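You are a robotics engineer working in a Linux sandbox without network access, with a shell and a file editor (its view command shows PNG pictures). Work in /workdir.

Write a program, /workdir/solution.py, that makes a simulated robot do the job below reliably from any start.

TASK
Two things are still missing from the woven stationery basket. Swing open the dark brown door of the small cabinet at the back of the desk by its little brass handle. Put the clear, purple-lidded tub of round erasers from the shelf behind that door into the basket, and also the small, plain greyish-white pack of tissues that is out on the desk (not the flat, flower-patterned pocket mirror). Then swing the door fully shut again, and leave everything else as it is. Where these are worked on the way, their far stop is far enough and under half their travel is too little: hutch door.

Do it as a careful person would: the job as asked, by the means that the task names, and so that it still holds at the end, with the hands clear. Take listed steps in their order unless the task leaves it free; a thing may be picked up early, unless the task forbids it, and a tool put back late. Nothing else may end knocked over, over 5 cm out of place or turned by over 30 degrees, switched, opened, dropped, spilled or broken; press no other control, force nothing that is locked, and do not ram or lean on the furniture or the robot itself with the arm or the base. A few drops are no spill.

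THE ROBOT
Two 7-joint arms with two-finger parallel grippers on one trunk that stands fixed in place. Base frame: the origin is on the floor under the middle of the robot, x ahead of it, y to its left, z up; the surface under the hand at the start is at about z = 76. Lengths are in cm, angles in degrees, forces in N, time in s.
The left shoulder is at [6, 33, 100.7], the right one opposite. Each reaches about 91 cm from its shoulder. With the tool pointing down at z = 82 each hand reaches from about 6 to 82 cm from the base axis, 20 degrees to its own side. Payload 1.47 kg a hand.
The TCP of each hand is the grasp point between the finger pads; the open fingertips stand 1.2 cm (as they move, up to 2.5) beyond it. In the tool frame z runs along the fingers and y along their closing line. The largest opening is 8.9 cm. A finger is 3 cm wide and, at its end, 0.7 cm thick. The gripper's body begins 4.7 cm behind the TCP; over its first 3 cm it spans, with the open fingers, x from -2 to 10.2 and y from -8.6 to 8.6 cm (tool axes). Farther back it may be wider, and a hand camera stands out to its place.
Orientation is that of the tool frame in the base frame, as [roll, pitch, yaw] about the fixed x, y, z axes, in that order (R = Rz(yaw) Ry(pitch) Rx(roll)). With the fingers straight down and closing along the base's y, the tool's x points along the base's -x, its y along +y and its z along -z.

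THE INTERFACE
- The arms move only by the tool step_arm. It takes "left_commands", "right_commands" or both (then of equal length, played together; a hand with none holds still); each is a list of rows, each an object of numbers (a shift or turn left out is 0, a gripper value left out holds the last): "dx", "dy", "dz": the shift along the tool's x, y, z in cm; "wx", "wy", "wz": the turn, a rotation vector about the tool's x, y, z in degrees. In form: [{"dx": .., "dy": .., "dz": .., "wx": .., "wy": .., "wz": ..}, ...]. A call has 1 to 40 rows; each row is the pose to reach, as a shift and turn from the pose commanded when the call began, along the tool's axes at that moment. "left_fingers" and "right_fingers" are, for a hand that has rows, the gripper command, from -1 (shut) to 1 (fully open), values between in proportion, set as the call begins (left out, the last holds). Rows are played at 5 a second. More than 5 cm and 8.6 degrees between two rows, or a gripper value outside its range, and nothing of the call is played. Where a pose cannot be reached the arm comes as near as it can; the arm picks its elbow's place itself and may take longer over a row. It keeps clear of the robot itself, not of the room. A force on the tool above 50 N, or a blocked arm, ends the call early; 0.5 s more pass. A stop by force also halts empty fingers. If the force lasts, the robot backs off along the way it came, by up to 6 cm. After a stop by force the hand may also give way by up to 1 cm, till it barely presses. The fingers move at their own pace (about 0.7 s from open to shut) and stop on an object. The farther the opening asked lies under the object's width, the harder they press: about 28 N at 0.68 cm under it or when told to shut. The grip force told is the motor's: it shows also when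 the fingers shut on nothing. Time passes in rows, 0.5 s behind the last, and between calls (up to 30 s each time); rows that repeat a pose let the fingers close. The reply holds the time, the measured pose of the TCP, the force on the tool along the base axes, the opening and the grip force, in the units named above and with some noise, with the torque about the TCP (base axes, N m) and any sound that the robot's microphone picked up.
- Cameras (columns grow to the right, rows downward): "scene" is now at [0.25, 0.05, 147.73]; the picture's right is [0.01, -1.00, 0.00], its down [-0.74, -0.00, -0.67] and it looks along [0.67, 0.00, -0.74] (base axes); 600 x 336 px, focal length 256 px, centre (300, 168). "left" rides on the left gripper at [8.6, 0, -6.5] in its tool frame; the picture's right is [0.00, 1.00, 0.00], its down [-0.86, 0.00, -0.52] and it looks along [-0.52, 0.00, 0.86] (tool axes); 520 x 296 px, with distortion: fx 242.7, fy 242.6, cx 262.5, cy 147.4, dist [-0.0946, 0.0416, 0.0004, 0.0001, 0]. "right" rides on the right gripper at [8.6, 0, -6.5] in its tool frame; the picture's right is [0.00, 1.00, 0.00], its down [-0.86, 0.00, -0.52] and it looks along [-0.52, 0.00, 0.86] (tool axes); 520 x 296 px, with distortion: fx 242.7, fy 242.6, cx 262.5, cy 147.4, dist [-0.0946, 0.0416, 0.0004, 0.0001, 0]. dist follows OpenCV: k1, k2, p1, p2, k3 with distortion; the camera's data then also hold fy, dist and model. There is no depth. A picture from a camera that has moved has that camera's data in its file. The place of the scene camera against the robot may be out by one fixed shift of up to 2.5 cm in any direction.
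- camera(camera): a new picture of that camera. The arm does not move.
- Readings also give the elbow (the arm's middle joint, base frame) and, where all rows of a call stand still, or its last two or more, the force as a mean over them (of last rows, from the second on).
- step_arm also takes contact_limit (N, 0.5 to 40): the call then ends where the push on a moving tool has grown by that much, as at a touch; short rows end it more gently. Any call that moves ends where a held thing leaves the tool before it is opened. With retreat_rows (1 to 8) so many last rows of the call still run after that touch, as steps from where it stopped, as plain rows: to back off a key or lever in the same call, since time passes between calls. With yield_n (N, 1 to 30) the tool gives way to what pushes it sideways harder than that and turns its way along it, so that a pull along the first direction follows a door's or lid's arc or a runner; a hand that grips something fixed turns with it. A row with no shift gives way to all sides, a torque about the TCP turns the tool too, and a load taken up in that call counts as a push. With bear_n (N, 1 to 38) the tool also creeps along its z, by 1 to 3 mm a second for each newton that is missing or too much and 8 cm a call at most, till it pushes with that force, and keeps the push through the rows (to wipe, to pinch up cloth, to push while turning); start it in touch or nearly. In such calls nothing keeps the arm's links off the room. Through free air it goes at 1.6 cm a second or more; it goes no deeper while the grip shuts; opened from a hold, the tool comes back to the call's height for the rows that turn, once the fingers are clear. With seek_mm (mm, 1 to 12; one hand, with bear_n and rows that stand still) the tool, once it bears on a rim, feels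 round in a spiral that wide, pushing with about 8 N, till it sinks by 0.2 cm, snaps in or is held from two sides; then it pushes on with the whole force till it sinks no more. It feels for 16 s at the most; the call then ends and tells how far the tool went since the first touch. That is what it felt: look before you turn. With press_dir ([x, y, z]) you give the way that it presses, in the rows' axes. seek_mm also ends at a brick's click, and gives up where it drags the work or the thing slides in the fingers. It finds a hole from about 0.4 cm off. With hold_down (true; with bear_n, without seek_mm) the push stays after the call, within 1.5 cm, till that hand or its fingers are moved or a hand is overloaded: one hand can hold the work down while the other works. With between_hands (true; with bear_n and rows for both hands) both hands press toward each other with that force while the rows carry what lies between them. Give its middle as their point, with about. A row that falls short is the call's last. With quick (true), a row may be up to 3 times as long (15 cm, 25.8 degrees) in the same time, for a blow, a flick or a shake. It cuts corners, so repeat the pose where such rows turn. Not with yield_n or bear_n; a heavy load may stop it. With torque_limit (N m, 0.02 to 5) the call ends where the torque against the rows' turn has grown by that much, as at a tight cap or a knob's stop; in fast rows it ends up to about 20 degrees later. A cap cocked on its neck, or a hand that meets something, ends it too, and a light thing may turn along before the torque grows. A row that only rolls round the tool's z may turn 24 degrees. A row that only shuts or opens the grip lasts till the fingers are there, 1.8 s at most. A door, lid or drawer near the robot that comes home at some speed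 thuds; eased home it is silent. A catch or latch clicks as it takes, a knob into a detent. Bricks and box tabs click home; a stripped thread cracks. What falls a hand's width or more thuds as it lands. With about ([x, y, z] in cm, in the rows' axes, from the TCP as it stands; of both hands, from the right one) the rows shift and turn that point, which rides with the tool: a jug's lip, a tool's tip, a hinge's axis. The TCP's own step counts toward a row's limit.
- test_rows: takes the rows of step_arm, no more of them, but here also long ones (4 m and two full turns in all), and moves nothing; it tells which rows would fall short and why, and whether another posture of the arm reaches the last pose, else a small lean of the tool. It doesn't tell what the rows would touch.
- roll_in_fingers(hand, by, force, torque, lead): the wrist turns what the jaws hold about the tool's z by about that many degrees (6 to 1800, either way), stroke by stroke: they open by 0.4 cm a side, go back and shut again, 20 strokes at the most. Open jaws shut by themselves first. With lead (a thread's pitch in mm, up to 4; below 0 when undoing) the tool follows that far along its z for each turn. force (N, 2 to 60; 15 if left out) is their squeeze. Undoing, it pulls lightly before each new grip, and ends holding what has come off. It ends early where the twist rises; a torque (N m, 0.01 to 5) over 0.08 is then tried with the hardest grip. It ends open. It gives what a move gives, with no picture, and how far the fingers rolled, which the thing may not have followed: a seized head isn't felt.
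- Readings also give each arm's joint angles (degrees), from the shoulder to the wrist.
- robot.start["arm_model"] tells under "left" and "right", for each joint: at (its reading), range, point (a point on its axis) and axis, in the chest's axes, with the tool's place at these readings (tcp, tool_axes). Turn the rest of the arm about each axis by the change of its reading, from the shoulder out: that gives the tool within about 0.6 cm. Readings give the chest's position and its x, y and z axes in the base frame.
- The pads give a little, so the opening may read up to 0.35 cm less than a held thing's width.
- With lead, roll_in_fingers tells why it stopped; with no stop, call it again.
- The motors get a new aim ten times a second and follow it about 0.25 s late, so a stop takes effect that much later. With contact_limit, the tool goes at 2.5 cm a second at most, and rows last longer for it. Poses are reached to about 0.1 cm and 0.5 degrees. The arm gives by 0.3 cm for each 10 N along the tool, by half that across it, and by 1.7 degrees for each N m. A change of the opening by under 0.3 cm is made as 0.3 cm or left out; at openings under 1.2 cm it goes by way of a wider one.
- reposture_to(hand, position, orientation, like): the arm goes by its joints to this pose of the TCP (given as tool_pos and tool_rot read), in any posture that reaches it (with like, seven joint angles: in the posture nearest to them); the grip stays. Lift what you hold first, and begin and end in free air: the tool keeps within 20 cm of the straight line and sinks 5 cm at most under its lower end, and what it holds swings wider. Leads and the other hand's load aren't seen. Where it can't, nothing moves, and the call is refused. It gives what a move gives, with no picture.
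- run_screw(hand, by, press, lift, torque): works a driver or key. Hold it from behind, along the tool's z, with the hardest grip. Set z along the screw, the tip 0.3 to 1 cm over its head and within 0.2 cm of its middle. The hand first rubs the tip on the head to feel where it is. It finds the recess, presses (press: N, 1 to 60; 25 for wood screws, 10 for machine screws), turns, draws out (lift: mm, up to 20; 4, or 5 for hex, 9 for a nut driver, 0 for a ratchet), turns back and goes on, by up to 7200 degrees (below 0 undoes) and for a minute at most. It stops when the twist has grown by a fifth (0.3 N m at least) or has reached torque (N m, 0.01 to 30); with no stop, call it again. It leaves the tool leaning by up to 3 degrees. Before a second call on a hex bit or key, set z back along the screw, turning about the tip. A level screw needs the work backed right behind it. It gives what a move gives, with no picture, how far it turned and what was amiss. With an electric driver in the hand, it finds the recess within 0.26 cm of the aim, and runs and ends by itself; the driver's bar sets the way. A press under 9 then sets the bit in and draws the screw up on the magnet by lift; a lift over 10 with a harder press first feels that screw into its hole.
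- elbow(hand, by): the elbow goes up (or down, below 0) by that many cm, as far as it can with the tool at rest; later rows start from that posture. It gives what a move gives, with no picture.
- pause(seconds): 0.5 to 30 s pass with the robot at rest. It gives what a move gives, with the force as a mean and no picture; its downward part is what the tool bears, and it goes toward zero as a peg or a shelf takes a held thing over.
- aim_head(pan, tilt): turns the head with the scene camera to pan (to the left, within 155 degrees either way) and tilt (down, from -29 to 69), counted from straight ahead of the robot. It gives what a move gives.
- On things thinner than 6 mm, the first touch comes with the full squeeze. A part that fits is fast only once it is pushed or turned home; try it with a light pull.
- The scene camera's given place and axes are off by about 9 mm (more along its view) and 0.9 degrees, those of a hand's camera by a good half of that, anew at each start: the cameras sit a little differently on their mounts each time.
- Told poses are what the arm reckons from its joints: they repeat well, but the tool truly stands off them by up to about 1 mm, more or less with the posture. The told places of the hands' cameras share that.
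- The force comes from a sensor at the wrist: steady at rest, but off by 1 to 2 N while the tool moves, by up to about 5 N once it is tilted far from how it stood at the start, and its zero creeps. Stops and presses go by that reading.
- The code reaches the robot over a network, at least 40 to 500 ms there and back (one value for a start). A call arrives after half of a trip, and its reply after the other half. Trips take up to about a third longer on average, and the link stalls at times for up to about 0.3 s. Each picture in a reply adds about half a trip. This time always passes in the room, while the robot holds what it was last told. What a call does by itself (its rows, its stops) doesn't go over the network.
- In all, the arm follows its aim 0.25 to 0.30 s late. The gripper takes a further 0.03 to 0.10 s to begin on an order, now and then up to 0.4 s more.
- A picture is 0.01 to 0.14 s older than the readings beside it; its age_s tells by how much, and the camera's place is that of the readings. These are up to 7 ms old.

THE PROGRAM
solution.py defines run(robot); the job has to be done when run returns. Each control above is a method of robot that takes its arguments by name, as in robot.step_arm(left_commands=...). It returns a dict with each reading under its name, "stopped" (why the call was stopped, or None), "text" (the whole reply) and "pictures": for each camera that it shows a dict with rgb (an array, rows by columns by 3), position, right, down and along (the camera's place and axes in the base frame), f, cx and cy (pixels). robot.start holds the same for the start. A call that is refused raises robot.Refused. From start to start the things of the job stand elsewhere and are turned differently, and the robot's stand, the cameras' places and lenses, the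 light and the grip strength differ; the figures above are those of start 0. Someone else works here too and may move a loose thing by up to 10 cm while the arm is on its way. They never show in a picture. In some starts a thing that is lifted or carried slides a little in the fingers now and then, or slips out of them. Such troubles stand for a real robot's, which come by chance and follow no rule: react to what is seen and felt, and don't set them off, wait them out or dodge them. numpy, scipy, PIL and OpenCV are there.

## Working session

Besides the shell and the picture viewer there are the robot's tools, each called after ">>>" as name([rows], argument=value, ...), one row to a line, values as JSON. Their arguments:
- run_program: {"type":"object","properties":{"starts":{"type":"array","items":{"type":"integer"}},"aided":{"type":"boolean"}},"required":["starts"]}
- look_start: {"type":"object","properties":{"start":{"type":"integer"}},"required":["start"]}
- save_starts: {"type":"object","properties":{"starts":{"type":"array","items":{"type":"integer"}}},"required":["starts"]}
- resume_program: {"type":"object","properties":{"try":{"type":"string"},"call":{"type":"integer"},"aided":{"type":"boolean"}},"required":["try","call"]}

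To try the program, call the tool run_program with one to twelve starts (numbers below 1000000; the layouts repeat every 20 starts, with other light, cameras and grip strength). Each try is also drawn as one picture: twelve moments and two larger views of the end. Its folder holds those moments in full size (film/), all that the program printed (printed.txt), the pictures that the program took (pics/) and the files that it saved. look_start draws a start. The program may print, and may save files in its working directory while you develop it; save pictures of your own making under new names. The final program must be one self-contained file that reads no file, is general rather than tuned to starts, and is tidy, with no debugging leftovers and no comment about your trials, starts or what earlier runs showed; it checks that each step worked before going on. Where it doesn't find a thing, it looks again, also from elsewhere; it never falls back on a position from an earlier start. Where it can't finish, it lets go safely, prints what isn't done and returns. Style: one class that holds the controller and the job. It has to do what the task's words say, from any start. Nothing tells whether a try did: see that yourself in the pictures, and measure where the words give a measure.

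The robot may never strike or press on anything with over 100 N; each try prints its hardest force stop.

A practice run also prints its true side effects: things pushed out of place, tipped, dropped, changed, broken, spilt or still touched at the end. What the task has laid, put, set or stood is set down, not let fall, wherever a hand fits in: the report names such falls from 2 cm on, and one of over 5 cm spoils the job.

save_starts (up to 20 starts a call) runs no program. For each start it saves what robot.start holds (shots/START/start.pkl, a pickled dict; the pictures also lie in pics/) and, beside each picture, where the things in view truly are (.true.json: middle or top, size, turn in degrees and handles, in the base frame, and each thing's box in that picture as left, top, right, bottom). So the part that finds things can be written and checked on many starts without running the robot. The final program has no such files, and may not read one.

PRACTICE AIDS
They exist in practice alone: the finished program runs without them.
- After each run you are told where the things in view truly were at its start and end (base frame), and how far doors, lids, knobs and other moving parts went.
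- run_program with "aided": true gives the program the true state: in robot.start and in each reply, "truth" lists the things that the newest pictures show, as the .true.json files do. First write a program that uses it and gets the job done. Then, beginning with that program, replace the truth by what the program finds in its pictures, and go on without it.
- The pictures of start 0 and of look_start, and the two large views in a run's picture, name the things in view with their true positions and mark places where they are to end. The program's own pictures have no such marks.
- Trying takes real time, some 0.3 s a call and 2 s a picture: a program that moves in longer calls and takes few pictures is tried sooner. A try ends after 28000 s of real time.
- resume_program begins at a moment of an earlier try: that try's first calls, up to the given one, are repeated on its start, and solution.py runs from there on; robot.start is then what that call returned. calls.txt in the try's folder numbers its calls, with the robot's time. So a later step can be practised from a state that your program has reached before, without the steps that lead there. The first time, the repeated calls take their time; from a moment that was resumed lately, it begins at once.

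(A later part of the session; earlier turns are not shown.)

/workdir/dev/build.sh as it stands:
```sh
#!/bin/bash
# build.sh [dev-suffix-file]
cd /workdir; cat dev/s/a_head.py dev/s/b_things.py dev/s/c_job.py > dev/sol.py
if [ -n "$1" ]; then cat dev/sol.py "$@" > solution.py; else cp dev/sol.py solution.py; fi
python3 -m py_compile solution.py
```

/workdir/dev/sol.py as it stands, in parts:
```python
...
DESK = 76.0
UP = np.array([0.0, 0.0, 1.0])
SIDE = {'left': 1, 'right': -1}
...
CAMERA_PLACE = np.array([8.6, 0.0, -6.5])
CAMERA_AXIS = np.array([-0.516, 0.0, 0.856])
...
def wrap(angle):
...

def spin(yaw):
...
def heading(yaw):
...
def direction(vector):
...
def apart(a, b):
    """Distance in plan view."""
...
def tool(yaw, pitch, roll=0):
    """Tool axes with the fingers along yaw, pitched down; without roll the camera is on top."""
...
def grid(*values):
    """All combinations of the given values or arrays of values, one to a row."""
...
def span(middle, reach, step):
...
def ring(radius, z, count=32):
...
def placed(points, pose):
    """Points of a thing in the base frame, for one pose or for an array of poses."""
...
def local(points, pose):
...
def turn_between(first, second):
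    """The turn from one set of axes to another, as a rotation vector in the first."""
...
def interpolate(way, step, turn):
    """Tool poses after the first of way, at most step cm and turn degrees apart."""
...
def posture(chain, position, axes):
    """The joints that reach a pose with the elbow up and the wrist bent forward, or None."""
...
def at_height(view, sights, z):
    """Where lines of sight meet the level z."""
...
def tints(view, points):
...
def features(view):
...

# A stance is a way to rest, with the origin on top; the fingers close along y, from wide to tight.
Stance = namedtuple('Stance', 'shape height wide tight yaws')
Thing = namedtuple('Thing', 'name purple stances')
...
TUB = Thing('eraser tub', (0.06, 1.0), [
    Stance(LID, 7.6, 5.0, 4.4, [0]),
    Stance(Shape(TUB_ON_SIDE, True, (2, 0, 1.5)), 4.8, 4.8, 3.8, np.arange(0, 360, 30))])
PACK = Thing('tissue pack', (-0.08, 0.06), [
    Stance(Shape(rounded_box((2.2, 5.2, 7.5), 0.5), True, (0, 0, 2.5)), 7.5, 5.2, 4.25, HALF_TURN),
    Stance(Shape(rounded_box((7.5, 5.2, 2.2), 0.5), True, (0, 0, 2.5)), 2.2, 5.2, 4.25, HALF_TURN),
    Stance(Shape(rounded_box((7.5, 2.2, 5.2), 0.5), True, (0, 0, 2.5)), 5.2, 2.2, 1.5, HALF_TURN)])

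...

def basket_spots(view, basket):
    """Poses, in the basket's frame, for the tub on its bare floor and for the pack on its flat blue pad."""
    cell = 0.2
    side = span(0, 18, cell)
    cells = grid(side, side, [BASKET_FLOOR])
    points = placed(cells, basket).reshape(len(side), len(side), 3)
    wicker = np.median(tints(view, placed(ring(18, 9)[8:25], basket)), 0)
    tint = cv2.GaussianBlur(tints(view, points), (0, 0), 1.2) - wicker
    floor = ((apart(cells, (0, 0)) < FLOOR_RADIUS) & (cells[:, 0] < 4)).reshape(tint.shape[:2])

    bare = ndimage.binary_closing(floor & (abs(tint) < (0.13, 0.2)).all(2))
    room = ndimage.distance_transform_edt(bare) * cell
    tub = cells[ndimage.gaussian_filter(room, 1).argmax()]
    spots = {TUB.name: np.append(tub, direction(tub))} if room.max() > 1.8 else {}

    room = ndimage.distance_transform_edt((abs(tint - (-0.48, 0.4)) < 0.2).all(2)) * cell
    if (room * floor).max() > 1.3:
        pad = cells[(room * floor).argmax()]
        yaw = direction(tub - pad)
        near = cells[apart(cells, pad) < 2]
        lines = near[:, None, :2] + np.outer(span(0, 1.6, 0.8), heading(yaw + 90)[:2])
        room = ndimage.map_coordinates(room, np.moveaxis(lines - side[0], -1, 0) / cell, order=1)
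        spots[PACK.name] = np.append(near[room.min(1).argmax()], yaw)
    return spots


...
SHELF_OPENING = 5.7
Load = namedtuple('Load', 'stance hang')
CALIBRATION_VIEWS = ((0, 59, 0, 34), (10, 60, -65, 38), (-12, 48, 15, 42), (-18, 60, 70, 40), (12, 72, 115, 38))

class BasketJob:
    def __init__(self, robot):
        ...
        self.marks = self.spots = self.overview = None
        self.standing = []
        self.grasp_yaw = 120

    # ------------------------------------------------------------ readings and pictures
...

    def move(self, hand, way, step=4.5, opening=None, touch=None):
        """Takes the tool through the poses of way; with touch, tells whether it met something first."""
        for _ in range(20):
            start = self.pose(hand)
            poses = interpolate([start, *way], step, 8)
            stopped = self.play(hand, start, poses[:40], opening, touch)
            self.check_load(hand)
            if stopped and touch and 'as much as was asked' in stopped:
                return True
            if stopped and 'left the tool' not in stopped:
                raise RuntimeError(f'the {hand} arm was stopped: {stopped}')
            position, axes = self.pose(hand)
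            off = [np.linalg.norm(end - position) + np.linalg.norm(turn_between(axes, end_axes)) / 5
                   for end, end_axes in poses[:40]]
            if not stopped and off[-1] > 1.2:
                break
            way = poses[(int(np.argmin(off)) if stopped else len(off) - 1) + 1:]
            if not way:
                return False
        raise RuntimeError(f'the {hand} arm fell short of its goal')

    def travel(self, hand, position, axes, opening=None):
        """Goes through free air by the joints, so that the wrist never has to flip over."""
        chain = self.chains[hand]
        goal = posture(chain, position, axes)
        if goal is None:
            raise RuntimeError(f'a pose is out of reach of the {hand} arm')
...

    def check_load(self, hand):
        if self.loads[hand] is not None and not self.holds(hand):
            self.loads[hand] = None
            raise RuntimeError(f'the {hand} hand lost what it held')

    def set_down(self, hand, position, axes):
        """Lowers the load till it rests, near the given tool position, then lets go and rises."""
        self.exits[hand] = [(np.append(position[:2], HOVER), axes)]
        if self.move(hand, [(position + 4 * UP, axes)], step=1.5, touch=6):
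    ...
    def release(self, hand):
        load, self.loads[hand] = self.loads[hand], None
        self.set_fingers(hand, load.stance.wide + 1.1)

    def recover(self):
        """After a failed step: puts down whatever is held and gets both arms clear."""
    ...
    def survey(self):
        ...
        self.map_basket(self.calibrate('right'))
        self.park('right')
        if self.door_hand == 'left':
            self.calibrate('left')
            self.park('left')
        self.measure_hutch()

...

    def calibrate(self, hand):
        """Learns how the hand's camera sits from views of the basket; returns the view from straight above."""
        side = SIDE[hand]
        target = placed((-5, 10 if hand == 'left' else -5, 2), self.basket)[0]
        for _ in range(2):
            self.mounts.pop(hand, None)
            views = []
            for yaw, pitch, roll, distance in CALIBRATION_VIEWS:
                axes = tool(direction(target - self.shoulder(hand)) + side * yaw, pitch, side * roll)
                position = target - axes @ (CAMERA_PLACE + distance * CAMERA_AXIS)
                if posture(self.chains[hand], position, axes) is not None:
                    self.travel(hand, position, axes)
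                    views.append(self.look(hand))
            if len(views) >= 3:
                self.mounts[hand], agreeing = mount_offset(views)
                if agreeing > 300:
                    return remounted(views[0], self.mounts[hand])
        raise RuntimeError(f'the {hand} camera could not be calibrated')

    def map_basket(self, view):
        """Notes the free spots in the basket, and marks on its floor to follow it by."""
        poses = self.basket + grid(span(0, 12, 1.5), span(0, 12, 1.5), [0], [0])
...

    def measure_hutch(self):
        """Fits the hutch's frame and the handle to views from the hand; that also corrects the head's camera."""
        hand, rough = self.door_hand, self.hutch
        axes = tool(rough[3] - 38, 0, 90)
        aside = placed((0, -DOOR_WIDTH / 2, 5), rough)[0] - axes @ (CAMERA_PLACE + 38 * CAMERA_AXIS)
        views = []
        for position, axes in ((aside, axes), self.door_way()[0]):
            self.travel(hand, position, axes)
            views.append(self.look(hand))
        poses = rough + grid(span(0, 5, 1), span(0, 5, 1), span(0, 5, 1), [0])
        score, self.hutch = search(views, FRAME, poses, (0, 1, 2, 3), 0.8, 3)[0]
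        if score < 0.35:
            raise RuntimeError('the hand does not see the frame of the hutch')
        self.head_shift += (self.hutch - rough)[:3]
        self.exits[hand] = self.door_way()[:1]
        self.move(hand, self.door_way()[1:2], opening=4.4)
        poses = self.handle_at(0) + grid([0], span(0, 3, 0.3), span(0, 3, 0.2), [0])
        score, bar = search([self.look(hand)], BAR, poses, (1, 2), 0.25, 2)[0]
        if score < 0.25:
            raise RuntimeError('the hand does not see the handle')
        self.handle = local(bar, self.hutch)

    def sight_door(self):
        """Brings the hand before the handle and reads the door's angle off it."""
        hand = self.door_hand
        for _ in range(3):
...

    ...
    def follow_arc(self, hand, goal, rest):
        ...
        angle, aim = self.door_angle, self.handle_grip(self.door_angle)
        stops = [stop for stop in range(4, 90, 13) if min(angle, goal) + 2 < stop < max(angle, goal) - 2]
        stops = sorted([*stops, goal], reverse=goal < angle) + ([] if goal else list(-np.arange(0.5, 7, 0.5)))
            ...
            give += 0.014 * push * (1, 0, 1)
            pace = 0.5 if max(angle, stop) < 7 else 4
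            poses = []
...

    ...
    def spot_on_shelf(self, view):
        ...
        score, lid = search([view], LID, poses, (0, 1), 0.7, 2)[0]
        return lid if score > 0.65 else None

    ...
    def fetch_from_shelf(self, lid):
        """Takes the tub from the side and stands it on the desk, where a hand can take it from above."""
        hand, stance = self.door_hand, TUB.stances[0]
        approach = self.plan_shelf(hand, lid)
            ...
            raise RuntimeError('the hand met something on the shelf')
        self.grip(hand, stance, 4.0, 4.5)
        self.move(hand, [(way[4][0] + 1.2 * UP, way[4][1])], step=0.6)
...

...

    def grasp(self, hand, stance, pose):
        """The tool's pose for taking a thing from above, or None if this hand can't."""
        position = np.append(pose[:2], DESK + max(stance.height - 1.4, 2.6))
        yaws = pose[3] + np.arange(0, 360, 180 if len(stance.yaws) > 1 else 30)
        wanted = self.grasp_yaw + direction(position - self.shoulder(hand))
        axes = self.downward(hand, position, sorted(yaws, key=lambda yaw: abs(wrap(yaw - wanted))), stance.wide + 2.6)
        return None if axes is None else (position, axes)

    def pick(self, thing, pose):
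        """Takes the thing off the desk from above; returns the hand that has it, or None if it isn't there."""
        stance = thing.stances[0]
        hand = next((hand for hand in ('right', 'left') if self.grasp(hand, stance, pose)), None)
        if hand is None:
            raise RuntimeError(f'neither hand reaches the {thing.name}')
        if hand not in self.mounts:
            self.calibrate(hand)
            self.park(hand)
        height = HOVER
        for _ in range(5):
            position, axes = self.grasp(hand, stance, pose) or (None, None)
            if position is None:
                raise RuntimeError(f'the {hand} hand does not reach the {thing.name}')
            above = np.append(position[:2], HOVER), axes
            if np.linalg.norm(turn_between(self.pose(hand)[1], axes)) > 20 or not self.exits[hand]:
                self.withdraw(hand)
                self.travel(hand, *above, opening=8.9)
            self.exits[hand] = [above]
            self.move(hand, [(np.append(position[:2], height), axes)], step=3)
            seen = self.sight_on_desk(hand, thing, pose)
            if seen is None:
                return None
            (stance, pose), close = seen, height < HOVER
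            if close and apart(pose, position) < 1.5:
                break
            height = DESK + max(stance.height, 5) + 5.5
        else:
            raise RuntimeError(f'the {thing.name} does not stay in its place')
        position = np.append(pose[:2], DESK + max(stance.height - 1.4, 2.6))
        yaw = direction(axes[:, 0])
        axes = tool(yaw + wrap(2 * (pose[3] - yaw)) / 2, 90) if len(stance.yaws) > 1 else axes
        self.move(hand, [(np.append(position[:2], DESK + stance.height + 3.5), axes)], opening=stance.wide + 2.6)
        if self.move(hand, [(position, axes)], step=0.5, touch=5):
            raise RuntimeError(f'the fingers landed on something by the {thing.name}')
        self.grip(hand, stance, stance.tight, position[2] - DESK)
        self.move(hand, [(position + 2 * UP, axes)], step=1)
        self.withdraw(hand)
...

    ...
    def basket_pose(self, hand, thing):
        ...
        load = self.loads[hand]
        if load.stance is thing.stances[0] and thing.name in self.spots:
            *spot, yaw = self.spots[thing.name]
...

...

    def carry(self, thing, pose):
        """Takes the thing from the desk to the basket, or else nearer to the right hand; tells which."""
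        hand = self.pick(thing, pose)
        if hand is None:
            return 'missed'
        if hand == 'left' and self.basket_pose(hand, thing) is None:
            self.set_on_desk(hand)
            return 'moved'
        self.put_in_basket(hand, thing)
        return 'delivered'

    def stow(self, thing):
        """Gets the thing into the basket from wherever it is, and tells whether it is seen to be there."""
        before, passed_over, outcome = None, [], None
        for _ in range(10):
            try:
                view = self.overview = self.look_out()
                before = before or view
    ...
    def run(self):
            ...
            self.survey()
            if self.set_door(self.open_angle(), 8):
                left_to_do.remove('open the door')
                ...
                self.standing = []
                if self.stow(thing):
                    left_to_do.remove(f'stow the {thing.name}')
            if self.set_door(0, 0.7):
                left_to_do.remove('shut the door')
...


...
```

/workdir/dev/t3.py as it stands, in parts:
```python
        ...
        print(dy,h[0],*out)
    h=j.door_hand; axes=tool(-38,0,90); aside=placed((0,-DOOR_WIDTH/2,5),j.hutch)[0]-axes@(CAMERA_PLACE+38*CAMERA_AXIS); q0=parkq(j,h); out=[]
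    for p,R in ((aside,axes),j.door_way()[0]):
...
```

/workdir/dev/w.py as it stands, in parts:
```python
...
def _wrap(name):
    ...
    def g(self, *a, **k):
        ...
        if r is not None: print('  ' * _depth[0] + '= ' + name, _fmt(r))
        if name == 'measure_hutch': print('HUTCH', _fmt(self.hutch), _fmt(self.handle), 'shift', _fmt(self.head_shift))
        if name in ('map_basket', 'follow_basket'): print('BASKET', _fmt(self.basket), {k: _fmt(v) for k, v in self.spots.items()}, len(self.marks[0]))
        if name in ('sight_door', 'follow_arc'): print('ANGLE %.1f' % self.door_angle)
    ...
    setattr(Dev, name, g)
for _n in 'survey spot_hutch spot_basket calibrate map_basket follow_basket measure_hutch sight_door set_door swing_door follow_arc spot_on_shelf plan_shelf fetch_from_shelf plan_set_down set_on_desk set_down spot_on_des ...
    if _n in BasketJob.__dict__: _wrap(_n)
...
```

View /workdir/pics/a.png

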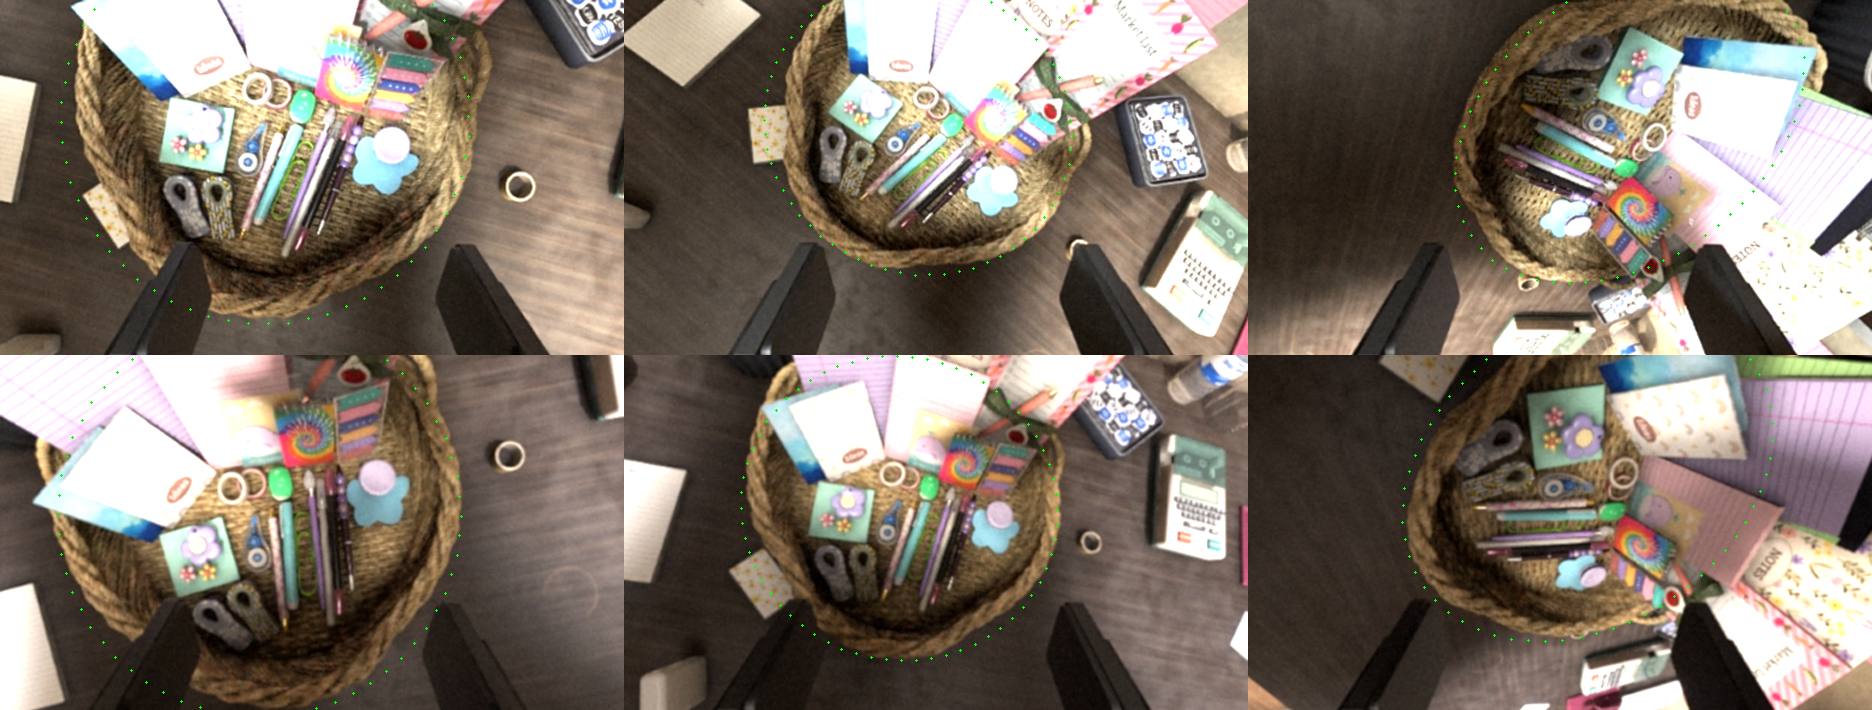

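```bash
cd /workdir && awk '/^set_door\(97/,/^stow/' runs/017_start0/printed.txt | cut -c1-150; awk '/^set_door\(0/,/^Door/' runs/017_start0/printed.txt | cut -c1-150 | grep -v pic | head -90
```

```text
set_door(97,8)
  sight_door()
     >90s l 1 [ 73.7  19.3 114. ] q [-14, 11, 25, 106, 152, 27, 111] F [0, 0, 0] w4.41/0  
     #pic 15 left door[89.6, 21.1, 104.5]/0 basket[68.3, -10.5, 80.9]/-90.0 pack[35.7, 10.6, 79.7]/-75.0 cloth[100.0, 22.8, 118.4]/0 scrunchie[89.4, 1
ANGLE 1.3
  swing_door(97)
     >93s l 3 [ 80.7  16.4 107.1] q [-10, 30, 26, 90, 155, 27, 100] F [0, -1, 0] w4.41/0  
     >96s l 11 [ 85.3  14.2 106.9] q [-5, 41, 25, 74, 153, 22, 100] F [0, -1, 0] w4.41/0  
     >98s l 1 [ 85.3  14.2 106.9] q [-5, 41, 25, 74, 153, 21, 100] F [0, 0, 0] w0.81/28  
    follow_arc(left,97,[-0.2, -0.6, 0.4])
       >100s l 6 [ 84.3  14.4 106.9] q [-7, 39, 26, 77, 152, 23, 100] F [2, -1, 0] w0.81/28  
       >102s l 4 [ 79.7  15.8 106.9] q [-14, 30, 29, 93, 146, 30, 106] F [0, -4, 1] w0.75/27  
       >103s l 4 [ 75.7  18.1 106.9] q [-20, 22, 30, 105, 140, 37, 113] F [-2, -6, 1] w0.75/28  
       >105s l 4 [ 72.2  21.4 106.9] q [-26, 15, 30, 114, 131, 45, 121] F [-5, -6, 2] w0.75/28  
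       >106s l 4 [ 69.5  25.5 106.9] q [-32, 11, 27, 120, 122, 53, 127] F [-10, -7, 3] w0.75/28  
       >108s l 4 [ 67.9  30.4 106.9] q [-36, 10, 24, 121, 113, 61, 132] F [-17, -5, 4] w0.75/28  
       >110s l 4 [ 67.5  36.  107. ] q [-40, 14, 20, 117, 104, 68, 136] F [-10, 0, 2] w0.75/28  
       >112s l 4 [ 68.4  41.2 107. ] q [-42, 21, 16, 107, 95, 74, 141] F [-7, -4, 2] w0.81/28  
ANGLE 95.9
     >113s l 1 [ 68.4  41.2 107. ] q [-42, 21, 16, 107, 95, 75, 141] F [0, 0, 0] w4.44/0  
     >116s l 7 [ 60.4  50.7 113.9] q [-52, 13, 10, 108, 89, 88, 150] F [0, -1, 0] w4.44/0  
  sight_door()
     >116s l 1 [ 60.4  50.3 114. ] q [-52, 12, 10, 108, 88, 88, 150] F [0, 0, 0] w4.44/0  
     #pic 16 left door[75.3, 36.5, 104.5]/99.9 basket[68.3, -10.5, 80.9]/-90.0 pack[35.7, 10.6, 79.7]/-75.0 lid[72.5, 50.0, 79.3]/-90.0 lid[53.4, 58.0
ANGLE 95.9
= set_door True
stow(eraser tub)
set_door(0,0.70)
  sight_door()
     >298s l 15 [ 34.3  40.1 110.3] q [-29, -25, -5, 121, 23, 101, -8] F [-1, 0, 0] w4.44/0  
     >302s l 15 [ 42.1  40.7 109. ] q [-38, -11, -6, 124, 52, 100, 66] F [0, 0, 1] w4.44/0  
     >306s l 15 [ 48.4  50.8 109.1] q [-44, 3, -13, 126, 82, 101, 140] F [0, 0, 1] w4.44/0  
     >308s l 3 [ 60.2  50.4 114. ] q [-37, 12, -7, 108, 91, 92, 150] F [0, 0, 0] w4.44/0  
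ANGLE 95.9
  swing_door(0)
     >310s l 3 [ 65.8  44.6 107. ] q [-34, 19, 1, 109, 96, 82, 141] F [0, 0, 1] w4.44/0  
     >313s l 10 [ 69.2  41.  106.9] q [-30, 21, 4, 106, 99, 76, 142] F [0, 0, 1] w4.44/0  
     >316s l 1 [ 69.2  41.  107. ] q [-30, 21, 4, 107, 99, 76, 142] F [0, 0, 3] w0.81/28  
    follow_arc(left,0,[0.1, -0.4, 0.7])
       >317s l 4 [ 68.3  35.7 107. ] q [-27, 14, 6, 116, 106, 69, 138] F [-2, 0, 4] w0.81/28  
       >319s l 4 [ 68.8  31.1 107. ] q [-23, 11, 10, 120, 115, 61, 133] F [2, 1, 1] w0.81/28  
       >320s l 4 [ 70.3  26.8 106.9] q [-18, 11, 13, 119, 124, 54, 128] F [5, 2, 1] w0.81/28  
       >322s l 4 [ 72.9  22.9 107. ] q [-14, 14, 15, 114, 133, 46, 123] F [4, 4, 1] w0.81/28  
       >324s l 4 [ 76.3  19.7 107. ] q [-9, 20, 16, 105, 141, 38, 116] F [3, 6, 2] w0.81/28  
       >325s l 4 [ 80.3  17.5 107. ] q [-4, 28, 16, 93, 148, 32, 110] F [2, 8, 2] w0.81/28  
       >327s l 4 [ 84.4  16.2 107. ] q [0, 36, 14, 79, 152, 25, 107] F [-9, 12, 3] w0.81/28  heard: click
       >330s l 8 [ 85.5  15.5 106.9] q [1, 39, 14, 74, 152, 23, 107] F [-17, 9, 1] w0.75/28  
ANGLE 1.4
     >332s l 1 [ 85.5  15.5 106.9] q [1, 39, 14, 75, 152, 23, 107] F [0, 0, 1] w4.32/0  
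     >334s l 7 [ 73.7  18.9 114. ] q [-6, 10, 17, 106, 150, 28, 114] F [0, -1, 1] w4.35/0  
  sight_door()
     >335s l 1 [ 73.4  19.5 113.9] q [-7, 9, 17, 107, 149, 29, 115] F [0, -1, 1] w4.32/0  
ANGLE 0.9
  swing_door(0)
     >338s l 3 [ 80.8  16.2 107.1] q [-2, 29, 15, 91, 155, 30, 104] F [0, -1, 1] w4.32/0  
     >341s l 11 [ 85.4  14.3 107. ] q [1, 39, 15, 74, 153, 22, 106] F [0, -1, 1] w4.32/0  
     >342s l 1 [ 85.4  14.3 107. ] q [1, 39, 15, 74, 153, 22, 106] F [0, -1, 0] w0.75/28  
    follow_arc(left,0,[-0.2, -1.0, 0.6])
       >343s l 2 [ 85.4  14.3 107. ] q [1, 40, 15, 74, 153, 22, 106] F [-10, 1, 1] w0.75/28  
       >344s l 1 [ 85.4  14.3 107. ] q [1, 40, 16, 74, 152, 22, 106] F [-16, 3, 0] w0.75/28  
       >345s l 1 [ 85.5  14.3 107. ] q [1, 40, 16, 73, 151, 22, 107] F [-19, 4, 1] w0.75/28  
       >347s l 1 [ 85.7  14.3 106.9] q [1, 40, 16, 73, 152, 22, 106] F [-16, 3, 0] w0.75/28  
       >348s l 1 [ 85.8  14.2 106.9] q [1, 41, 16, 72, 152, 22, 106] F [-19, 3, 1] w0.75/28  
       >349s l 1 [ 86.   14.2 106.9] q [2, 41, 16, 71, 152, 22, 107] F [-20, 3, 1] w0.75/28  
       >350s l 1 [ 86.   14.2 107. ] q [2, 41, 15, 71, 152, 21, 106] F [-24, 4, 0] w0.75/28  
       >351s l 1 [ 86.   14.2 107. ] q [2, 41, 15, 71, 153, 21, 106] F [-28, 5, 1] w0.75/28  
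       >352s l 1 [ 86.   14.2 107. ] q [2, 41, 15, 71, 153, 21, 105] F [-34, 5, 1] w0.75/28  
ANGLE 0.0
     >355s l 1 [ 86.1  14.1 106.9] q [2, 41, 14, 71, 155, 21, 104] F [0, -1, 1] w4.41/0  
     >357s l 8 [ 74.9  19.5 113.9] q [-8, 12, 18, 103, 150, 27, 114] F [0, -1, 1] w4.41/0  
  sight_door()
     >358s l 1 [ 73.8  19.4 114. ] q [-8, 10, 18, 106, 150, 28, 114] F [0, -1, 1] w4.41/0  
ANGLE 1.4
  swing_door(0)
     >361s l 3 [ 80.7  16.4 107.1] q [-3, 29, 16, 91, 155, 29, 104] F [0, -1, 1] w4.41/0  
     >364s l 10 [ 85.2  14.3 106.9] q [0, 39, 16, 75, 152, 23, 105] F [0, 0, 1] w4.41/0  
     >366s l 1 [ 85.2  14.3 107. ] q [0, 39, 16, 75, 152, 23, 105] F [-1, 0, 1] w0.81/28  
    follow_arc(left,0,[-0.4, -0.5, 0.8])
       >368s l 3 [ 85.2  14.3 107. ] q [0, 39, 16, 74, 152, 23, 105] F [-16, 6, 1] w0.81/28  
       >369s l 1 [ 85.3  14.2 106.9] q [0, 40, 16, 74, 152, 23, 105] F [-19, 5, 2] w0.81/28  
       >370s l 1 [ 85.5  14.2 106.9] q [0, 40, 17, 73, 152, 23, 106] F [-18, 5, 2] w0.75/28  
       >371s l 1 [ 85.7  14.2 106.9] q [1, 40, 17, 73, 152, 22, 106] F [-18, 5, 1] w0.75/28  
       >372s l 1 [ 85.8  14.1 106.9] q [1, 41, 16, 72, 153, 22, 105] F [-19, 4, 2] w0.75/28  
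       >373s l 1 [ 86.   14.1 107. ] q [1, 41, 16, 71, 153, 21, 105] F [-19, 3, 1] w0.75/27  
       >374s l 1 [ 86.   14.1 106.9] q [1, 42, 16, 71, 152, 21, 105] F [-23, 3, 1] w0.75/28  
       >375s l 1 [ 86.   14.  106.9] q [1, 42, 16, 71, 153, 21, 105] F [-30, 4, 1] w0.75/28  
       >376s l 1 [ 86.   14.  106.9] q [1, 42, 16, 70, 153, 21, 105] F [-34, 4, 1] w0.75/28  
ANGLE 0.0
     >378s l 1 [ 86.   14.  106.9] q [2, 41, 16, 71, 154, 21, 104] F [0, -1, 1] w4.41/0  
     >380s l 8 [ 75.   19.4 113.9] q [-8, 13, 19, 103, 150, 27, 113] F [0, -1, 1] w4.41/0  
    !! swing_door RuntimeError('the left arm fell short of its goal')
Door: the left arm fell short of its goal.
```

```bash
cd /workdir && cat > dev/ed.py <<'EOF'
import re
def sub(f,a,b,n=1):
    s=open('dev/s/'+f).read(); assert s.count(a)>=1,(f,a); assert n!=1 or s.count(a)==1,('many',a); open('dev/s/'+f,'w').write(s.replace(a,b))
def meth(name,new,f='c_job.py'):
    s=open('dev/s/'+f).read()
    m=re.search(r'^( *)(@staticmethod\n *)?def %s\(.*?(?=^\1(def |@|# ---)|^(def |class |# ---|[A-Z_]+ = )|\Z)'%name,s,re.S|re.M); assert m,name
    tail=re.search(r'\n*$',m.group(0)).group(0)
    open('dev/s/'+f,'w').write(s[:m.start()]+(new.strip('\n')+tail if new.strip() else '')+s[m.end():])
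EOF
cat > dev/x.py <<'EOF'
exec(open('dev/ed.py').read())
meth('move','''
    def move(self, hand, way, step=4.5, opening=None, touch=None):
        """Takes the tool through the poses of way; with touch, tells whether it met something first."""
        shortfalls = 0
        for _ in range(20):
            start = self.pose(hand)
            poses = interpolate([start, *way], step, 8)
            stopped = self.play(hand, start, poses[:40], opening, touch)
            self.check_load(hand)
            if stopped and touch and 'as much as was asked' in stopped:
                return True
            if stopped and 'left the tool' not in stopped:
                raise RuntimeError(f'the {hand} arm was stopped: {stopped}')
            position, axes = self.pose(hand)
            off = [np.linalg.norm(end - position) + np.linalg.norm(turn_between(axes, end_axes)) / 5
                   for end, end_axes in poses[:40]]
            reached = int(np.argmin(off)) if stopped else len(off) - 1
            short = off[reached] > 1
            shortfalls += short
            way = poses[reached + (not short):]
            if not way:
                return False
            if shortfalls > 2:
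                break
        raise RuntimeError(f'the {hand} arm fell short of its goal')
''')
meth('calibrate','''
    def calibrate(self, hand):
        """Learns how the hand's camera sits from views of the basket; returns them, the one from above first."""
        side = SIDE[hand]
        target = placed((-5, 10 if hand == 'left' else -5, 2), self.basket)[0]
        for _ in range(2):
            self.mounts.pop(hand, None)
            views = []
            for yaw, pitch, roll, distance in CALIBRATION_VIEWS:
                axes = tool(direction(target - self.shoulder(hand)) + side * yaw, pitch, side * roll)
                position = target - axes @ (CAMERA_PLACE + distance * CAMERA_AXIS)
                if posture(self.chains[hand], position, axes) is not None:
                    self.travel(hand, position, axes)
                    views.append(self.look(hand))
            self.park(hand)
            if len(views) >= 3:
                self.mounts[hand], agreeing = mount_offset(views)
                if agreeing > 200:
                    return [remounted(view, self.mounts[hand]) for view in views]
        raise RuntimeError(f'the {hand} camera could not be calibrated')
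''')
sub('c_job.py','''        self.park('right')
        if self.door_hand == 'left':
            self.calibrate('left')
            self.park('left')
''','''        if self.door_hand == 'left':
            self.calibrate('left')
''')
meth('map_basket','''
    def map_basket(self, views):
        """Notes the free spots in the basket, and marks on its floor to follow it by."""
        poses = self.basket + grid(span(0, 4, 1), span(0, 4, 1), [0], [0])
        self.basket = search(views, BASKET, poses, (0, 1), 1.2, 1)[0][1]
        self.spots = basket_spots(views[0], self.basket)
        sights, codes = features(views[0])
        points = local(at_height(views[0], sights, DESK + BASKET_FLOOR + 0.5), self.basket)
        low = (apart(points, (0, 0)) < FLOOR_RADIUS) & (points[:, 0] < 7)
        self.marks = points[low, :2], codes[low]
''')
meth('basket_spots','''
def basket_spots(view, basket):
    """Poses, in the basket's frame, for the pack on its flat blue pad and for the tub on the bare floor beside it."""
    cell = 0.2
    side = span(0, 18, cell)
    cells = grid(side, side, [BASKET_FLOOR])
    wicker = np.median(tints(view, placed(ring(18, 9)[8:25], basket)), 0)
    tint = cv2.GaussianBlur(tints(view, placed(cells, basket)).reshape(len(side), -1, 2), (0, 0), 1.2) - wicker
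    floor = ((apart(cells, (0, 0)) < FLOOR_RADIUS) & (cells[:, 0] < 4)).reshape(tint.shape[:2])

    on_pad = cell * ndimage.distance_transform_edt((abs(tint - (-0.48, 0.4)) < 0.2).all(2))
    pad, has_pad = cells[(on_pad * floor).argmax()], (on_pad * floor).max() > 1.3
    bare = cell * ndimage.distance_transform_edt(ndimage.binary_closing(floor & (abs(tint) < (0.13, 0.2)).all(2)))
    bare = ndimage.gaussian_filter(bare, 1).ravel() * (apart(cells, pad) < (9 if has_pad else np.inf))
    tub = cells[bare.argmax()]

    spots = {TUB.name: np.append(tub, direction(tub))} if bare.max() > 1.5 else {}
    if has_pad:
        yaw = direction(tub - pad)
        near = cells[apart(cells, pad) < 2]
        lines = near[:, None, :2] + np.outer(span(0, 1.6, 0.8), heading(yaw + 90)[:2])
        room = ndimage.map_coordinates(on_pad, np.moveaxis(lines - side[0], -1, 0) / cell, order=1)
        spots[PACK.name] = np.append(near[room.min(1).argmax()], yaw)
    return spots
''','b_things.py')
meth('measure_hutch','''
    def measure_hutch(self):
        """Fits the hutch's frame and the handle to views from the hand; that also corrects the head's camera."""
        hand, rough, far = self.door_hand, self.hutch, self.door_way()[0]
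        axes = spin(-35) @ far[1]
        aside = placed((0, -DOOR_WIDTH / 2, 5), rough)[0] - axes @ (CAMERA_PLACE + 42 * CAMERA_AXIS)
        views = []
        for pose in ((aside, axes), far):
            self.travel(hand, *pose, opening=8.9)
            views.append(self.look(hand))
        poses = rough + grid(span(0, 5, 1), span(0, 5, 1), span(0, 5, 1), [0])
        score, self.hutch = search(views, FRAME, poses, (0, 1, 2, 3), 0.8, 3)[0]
        if score < 0.3:
            raise RuntimeError('the hand does not see the frame of the hutch')
        self.head_shift += (self.hutch - rough)[:3]
        self.exits[hand] = [far]
        self.move(hand, self.door_way()[1:2], opening=4.4)
        poses = self.handle_at(0) + grid([0], span(0, 3, 0.3), span(0, 3, 0.2), [0])
        score, bar = search([self.look(hand)], BAR, poses, (1, 2), 0.25, 2)[0]
        if score < 0.2:
            raise RuntimeError('the hand does not see the handle')
        self.handle = local(bar, self.hutch)
''')
meth('set_door','''
    def set_door(self, goal):
        """Swings the door to the angle goal and tells whether it is then seen to be there."""
        for attempt in range(4):
            try:
                if attempt or goal == 0:
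                    self.sight_door()
                self.swing_door(goal)
                self.sight_door()
                if abs(self.door_angle - goal) < (8 if goal else 3):
                    return True
            except self.failures as trouble:
                print(f'Door: {trouble}.')
                self.recover()
        return False
''')
sub('c_job.py','range(4, 90, 13)','range(7, 90, 13)')
sub('c_job.py','max(angle, stop) < 7 else','max(angle, stop) <= 7 else')
sub('b_things.py',"""# A stance is a way to rest, with the origin on top; the fingers close along y, from wide to tight.
Stance = namedtuple('Stance', 'shape height wide tight yaws')""","""# A stance is a way to rest, with the origin on top. The fingers take the thing hang above its foot and
# close along y, from wide to tight.
Stance = namedtuple('Stance', 'shape height hang wide tight yaws')""")
sub('b_things.py','LID, 7.6, 5.0','LID, 7.6, 6.2, 5.0'); sub('b_things.py','4.8, 4.8, 3.8','4.8, 2.7, 4.8, 3.6')
sub('b_things.py','7.5, 5.2, 4.25','7.5, 6.0, 5.2, 4.25'); sub('b_things.py','2.2, 5.2, 4.25','2.2, 2.6, 5.2, 4.25'); sub('b_things.py','5.2, 2.2, 1.5, H','5.2, 3.8, 2.2, 1.5, H')
sub('c_job.py',"Load = namedtuple('Load', 'stance hang')\n","")
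sub('c_job.py',"        self.grasp_yaw = 120\n","        self.last_held = None\n")
meth('grip','''
    def grip(self, hand, stance):
        self.set_fingers(hand, stance.tight)
        if self.holds(hand) and self.state[hand + '_gripper_force'] < 7:
            self.set_fingers(hand, stance.tight - 0.35)
        if not self.holds(hand):
            raise RuntimeError('the fingers shut on nothing')
        self.loads[hand] = stance
''')
meth('check_load','''
    def check_load(self, hand):
        if self.loads[hand] is not None:
            self.last_held = self.pose(hand)[0]
            if not self.holds(hand):
                self.loads[hand] = None
                raise RuntimeError(f'the {hand} hand lost what it held')
''')
sub('c_job.py','load.stance.wide + 1.1)\n\n    def recover','load.wide + 1.1)\n\n    def recover')
sub('c_job.py','hand, stance = self.door_hand, TUB.stances[0]','hand = self.door_hand')
sub('c_job.py','self.grip(hand, stance, 4.0, 4.5)','self.grip(hand, TUB.stances[0]._replace(hang=4.5, tight=4.0))')
meth('spot_on_desk','''
    def spot_on_desk(self, thing, view):
        """The poses at which something like the thing is seen standing on the desk, the best first."""
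        stance = thing.stances[0]
        poses = grid(span(46, 30, 1), span(self.basket[1] + 10, 60, 1), [DESK + stance.height], stance.yaws[::2])
        poses = poses[apart(poses, self.basket) > RIM_RADIUS]
        fits = search([view], stance.shape, poses, (0, 1, 3)[:min(len(stance.yaws) + 1, 3)], 0.8, 6)
        return [pose for score, pose in fits if score > 0.8 and looks_like(thing, view, pose)]
''')
meth('grasp','''
    def grasp(self, hand, stance, pose):
        """The tool's pose for taking a thing from above, or None if this hand can't."""
        position = np.append(pose[:2], DESK + stance.hang)
        ahead = direction(position - self.shoulder(hand))
        yaws = pose[3] + np.arange(0, 360, 180 if len(stance.yaws) > 1 else 30)
        axes = self.downward(hand, position, sorted(yaws, key=lambda yaw: abs(wrap(yaw - ahead))), stance.wide + 2.6)
        return None if axes is None else (position, axes)
''')
meth('pick','''
    def pick(self, thing, pose):
        """Takes the thing off the desk from above; returns the hand that has it, or None if it isn't there."""
        stance, height = thing.stances[0], HOVER
        hand = next((hand for hand in ('right', 'left') if self.grasp(hand, stance, pose)), None)
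        if hand is None:
            return None
        if hand not in self.mounts:
            self.calibrate(hand)
        for _ in range(6):
            position, axes = self.grasp(hand, stance, pose) or (None, None)
            if position is None:
                return None
            above = np.append(position[:2], HOVER), axes
            if np.linalg.norm(turn_between(self.pose(hand)[1], axes)) > 20 or not self.exits[hand]:
                self.withdraw(hand)
                self.travel(hand, *above, opening=8.9)
            self.exits[hand] = [above]
            self.move(hand, [(np.append(position[:2], height), axes)], step=3)
            stance, pose = self.sight_on_desk(hand, thing, pose) or (None, None)
            if pose is None:
                return None
            twist = wrap(2 * (pose[3] - direction(axes[:, 0]))) / 2 if len(stance.yaws) > 1 else 0
            if height < HOVER and apart(pose, position) < 1.5 and abs(twist) < 15:
                break
            height = DESK + max(stance.height, 5) + 5.5
        else:
            raise RuntimeError(f'the {thing.name} does not stay in its place')
        position, axes = np.append(pose[:2], DESK + stance.hang), spin(twist) @ axes
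        self.move(hand, [(np.append(position[:2], DESK + stance.height + 3.5), axes)], opening=stance.wide + 2.6)
        if self.move(hand, [(position, axes)], step=0.5, touch=5):
            raise RuntimeError(f'the fingers landed on something by the {thing.name}')
        self.grip(hand, stance)
        self.move(hand, [(position + 2 * UP, axes)], step=1)
        self.withdraw(hand)
        return hand
''')
sub('c_job.py','if load.stance is thing','if load is thing'); sub('c_job.py','load.stance.wide + 1.1)','load.wide + 1.1)')
meth('stow','''
    def whereabouts(self, thing, news):
        """Places where the thing may be, the likeliest first; it looks elsewhere only when these run out."""
        yield from self.sightings(thing, self.overview)
        if self.last_held is not None:
            on_desk = news[(apart(news, self.basket) > RIM_RADIUS) & (abs(news[:, 0] - 52) < 34)]
            for place in on_desk[np.argsort(apart(on_desk, self.last_held))][:4]:
                yield np.r_[place[:2], DESK, 0]
        for pan, tilt in ((30, 50), (-30, 50), (0, 62), (0, 28)):
            yield from self.sightings(thing, self.look_out(pan, tilt))
        if thing is TUB and self.door_angle > 60:
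            middle = np.append(placed((5, -DOOR_WIDTH / 2, SHELF + 7), self.hutch), 0)
            self.travel(self.door_hand, *self.shelf_way(middle, 0, 15)[0])
            yield from self.spot_on_shelf(self.look(self.door_hand))

    def sightings(self, thing, view):
        on_shelf = self.spot_on_shelf(view) if thing is TUB and self.door_angle > 60 else []
        return on_shelf or self.spot_on_desk(thing, view)

    def stow(self, thing):
        """Gets the thing into the basket from wherever it is, and tells whether it is seen to be there."""
        before, outcome, self.last_held = self.look_out(), None, None
        for attempt in range(10):
            try:
                self.overview = self.look_out() if attempt else before
                news = changes(before, self.overview)
                arrived = self.last_held is not None and (apart(news, self.basket) < RIM_RADIUS).any()
                if arrived and outcome == 'delivered':
                    return True
                self.standing = [pose[:3] for pose in self.spot_on_desk(PACK, self.overview)[:1] if thing is not PACK]
                outcome, tried = None, []
                for pose in self.whereabouts(thing, news):
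                    if all(apart(pose, place) > 3 for place in tried):
                        outcome = self.carry(thing, pose)
                        if outcome:
                            break
                        tried.append(pose)
                else:
                    return arrived
            except self.failures as trouble:
                print(f'{thing.name.capitalize()}: {trouble}.')
                self.recover()
        return False
''')
meth('carry','''
    def carry(self, thing, pose):
        """Takes the thing a stage further: 'moved' on the desk or 'delivered'; None if it isn't at pose."""
        if pose[2] > self.hutch[2] + SHELF:
            self.fetch_from_shelf(pose)
            return 'moved'
        hand = self.pick(thing, pose)
        if hand is None:
            for hand in SIDE:
                self.park(hand)
            return None
        if hand == 'left' and self.basket_pose(hand, thing) is None:
            self.set_on_desk(hand)
            return 'moved'
        self.put_in_basket(hand, thing)
        return 'delivered'
''')
sub('c_job.py','return lid if score > 0.65 else None','return [lid] if score > 0.65 else []')
sub('c_job.py','self.set_door(self.open_angle(), 8)','self.set_door(self.open_angle())'); sub('c_job.py','self.set_door(0, 0.7)','self.set_door(0)')
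sub('c_job.py','''                self.standing = []
                if self.stow''','''                if self.stow''')
EOF
python3 dev/x.py && dev/build.sh dev/w.py && python3 -m pyflakes dev/sol.py; sed -i 's/axes=tool(-38,0,90); aside=placed((0,-DOOR_WIDTH\/2,5),j.hutch)\[0\]-axes@(CAMERA_PLACE+38/axes=spin(-35)@j.door_way()[0][1]; aside=placed((0,-DOOR_WIDTH\/2,5),j.hutch)[0]-axes@(CAMERA_PLACE+42/' dev/t3.py; python3 dev/t3.py | grep door
```

```text
   door [-40  13   0 110  89  91 147] c14 [  2 -13   0 140 156  39 109] c16 [-65.  14.   0. 113.  78. 106. 142.] 12.8
   door [-36  13   0 110  89  91 147] c14 [  6 -12   0 138 157  39 108] c16 [-62.   6.   0. 123.  79. 103. 140.] 13.5
   door [-32  14   0 109  89  91 148] c14 [ 11  -9   0 136 159  38 107] c15 [-58.  -1.   0. 132.  81. 100. 139.] 13.5
   door [-24  16   0 105  90  89 148] c14 [ 19  -3   0 129 162  37 105] c14 [-47. -17.   0. 147.  89.  92. 140.] 13.5
   door [-15  20   0 100  92  87 150] c14 [ 27   5   0 120 164  36 103] c14 [-29. -31.   0. 159. 100.  77. 141.] 13.5
   door [  54   16    0  106  -91   88 -148] c10 [  22  -10    0  137 -148   42 -115] c10 [  76.   37.    0.   80.  -81.  107. -152.] 2.6
python3.13: No module named pyflakes
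```

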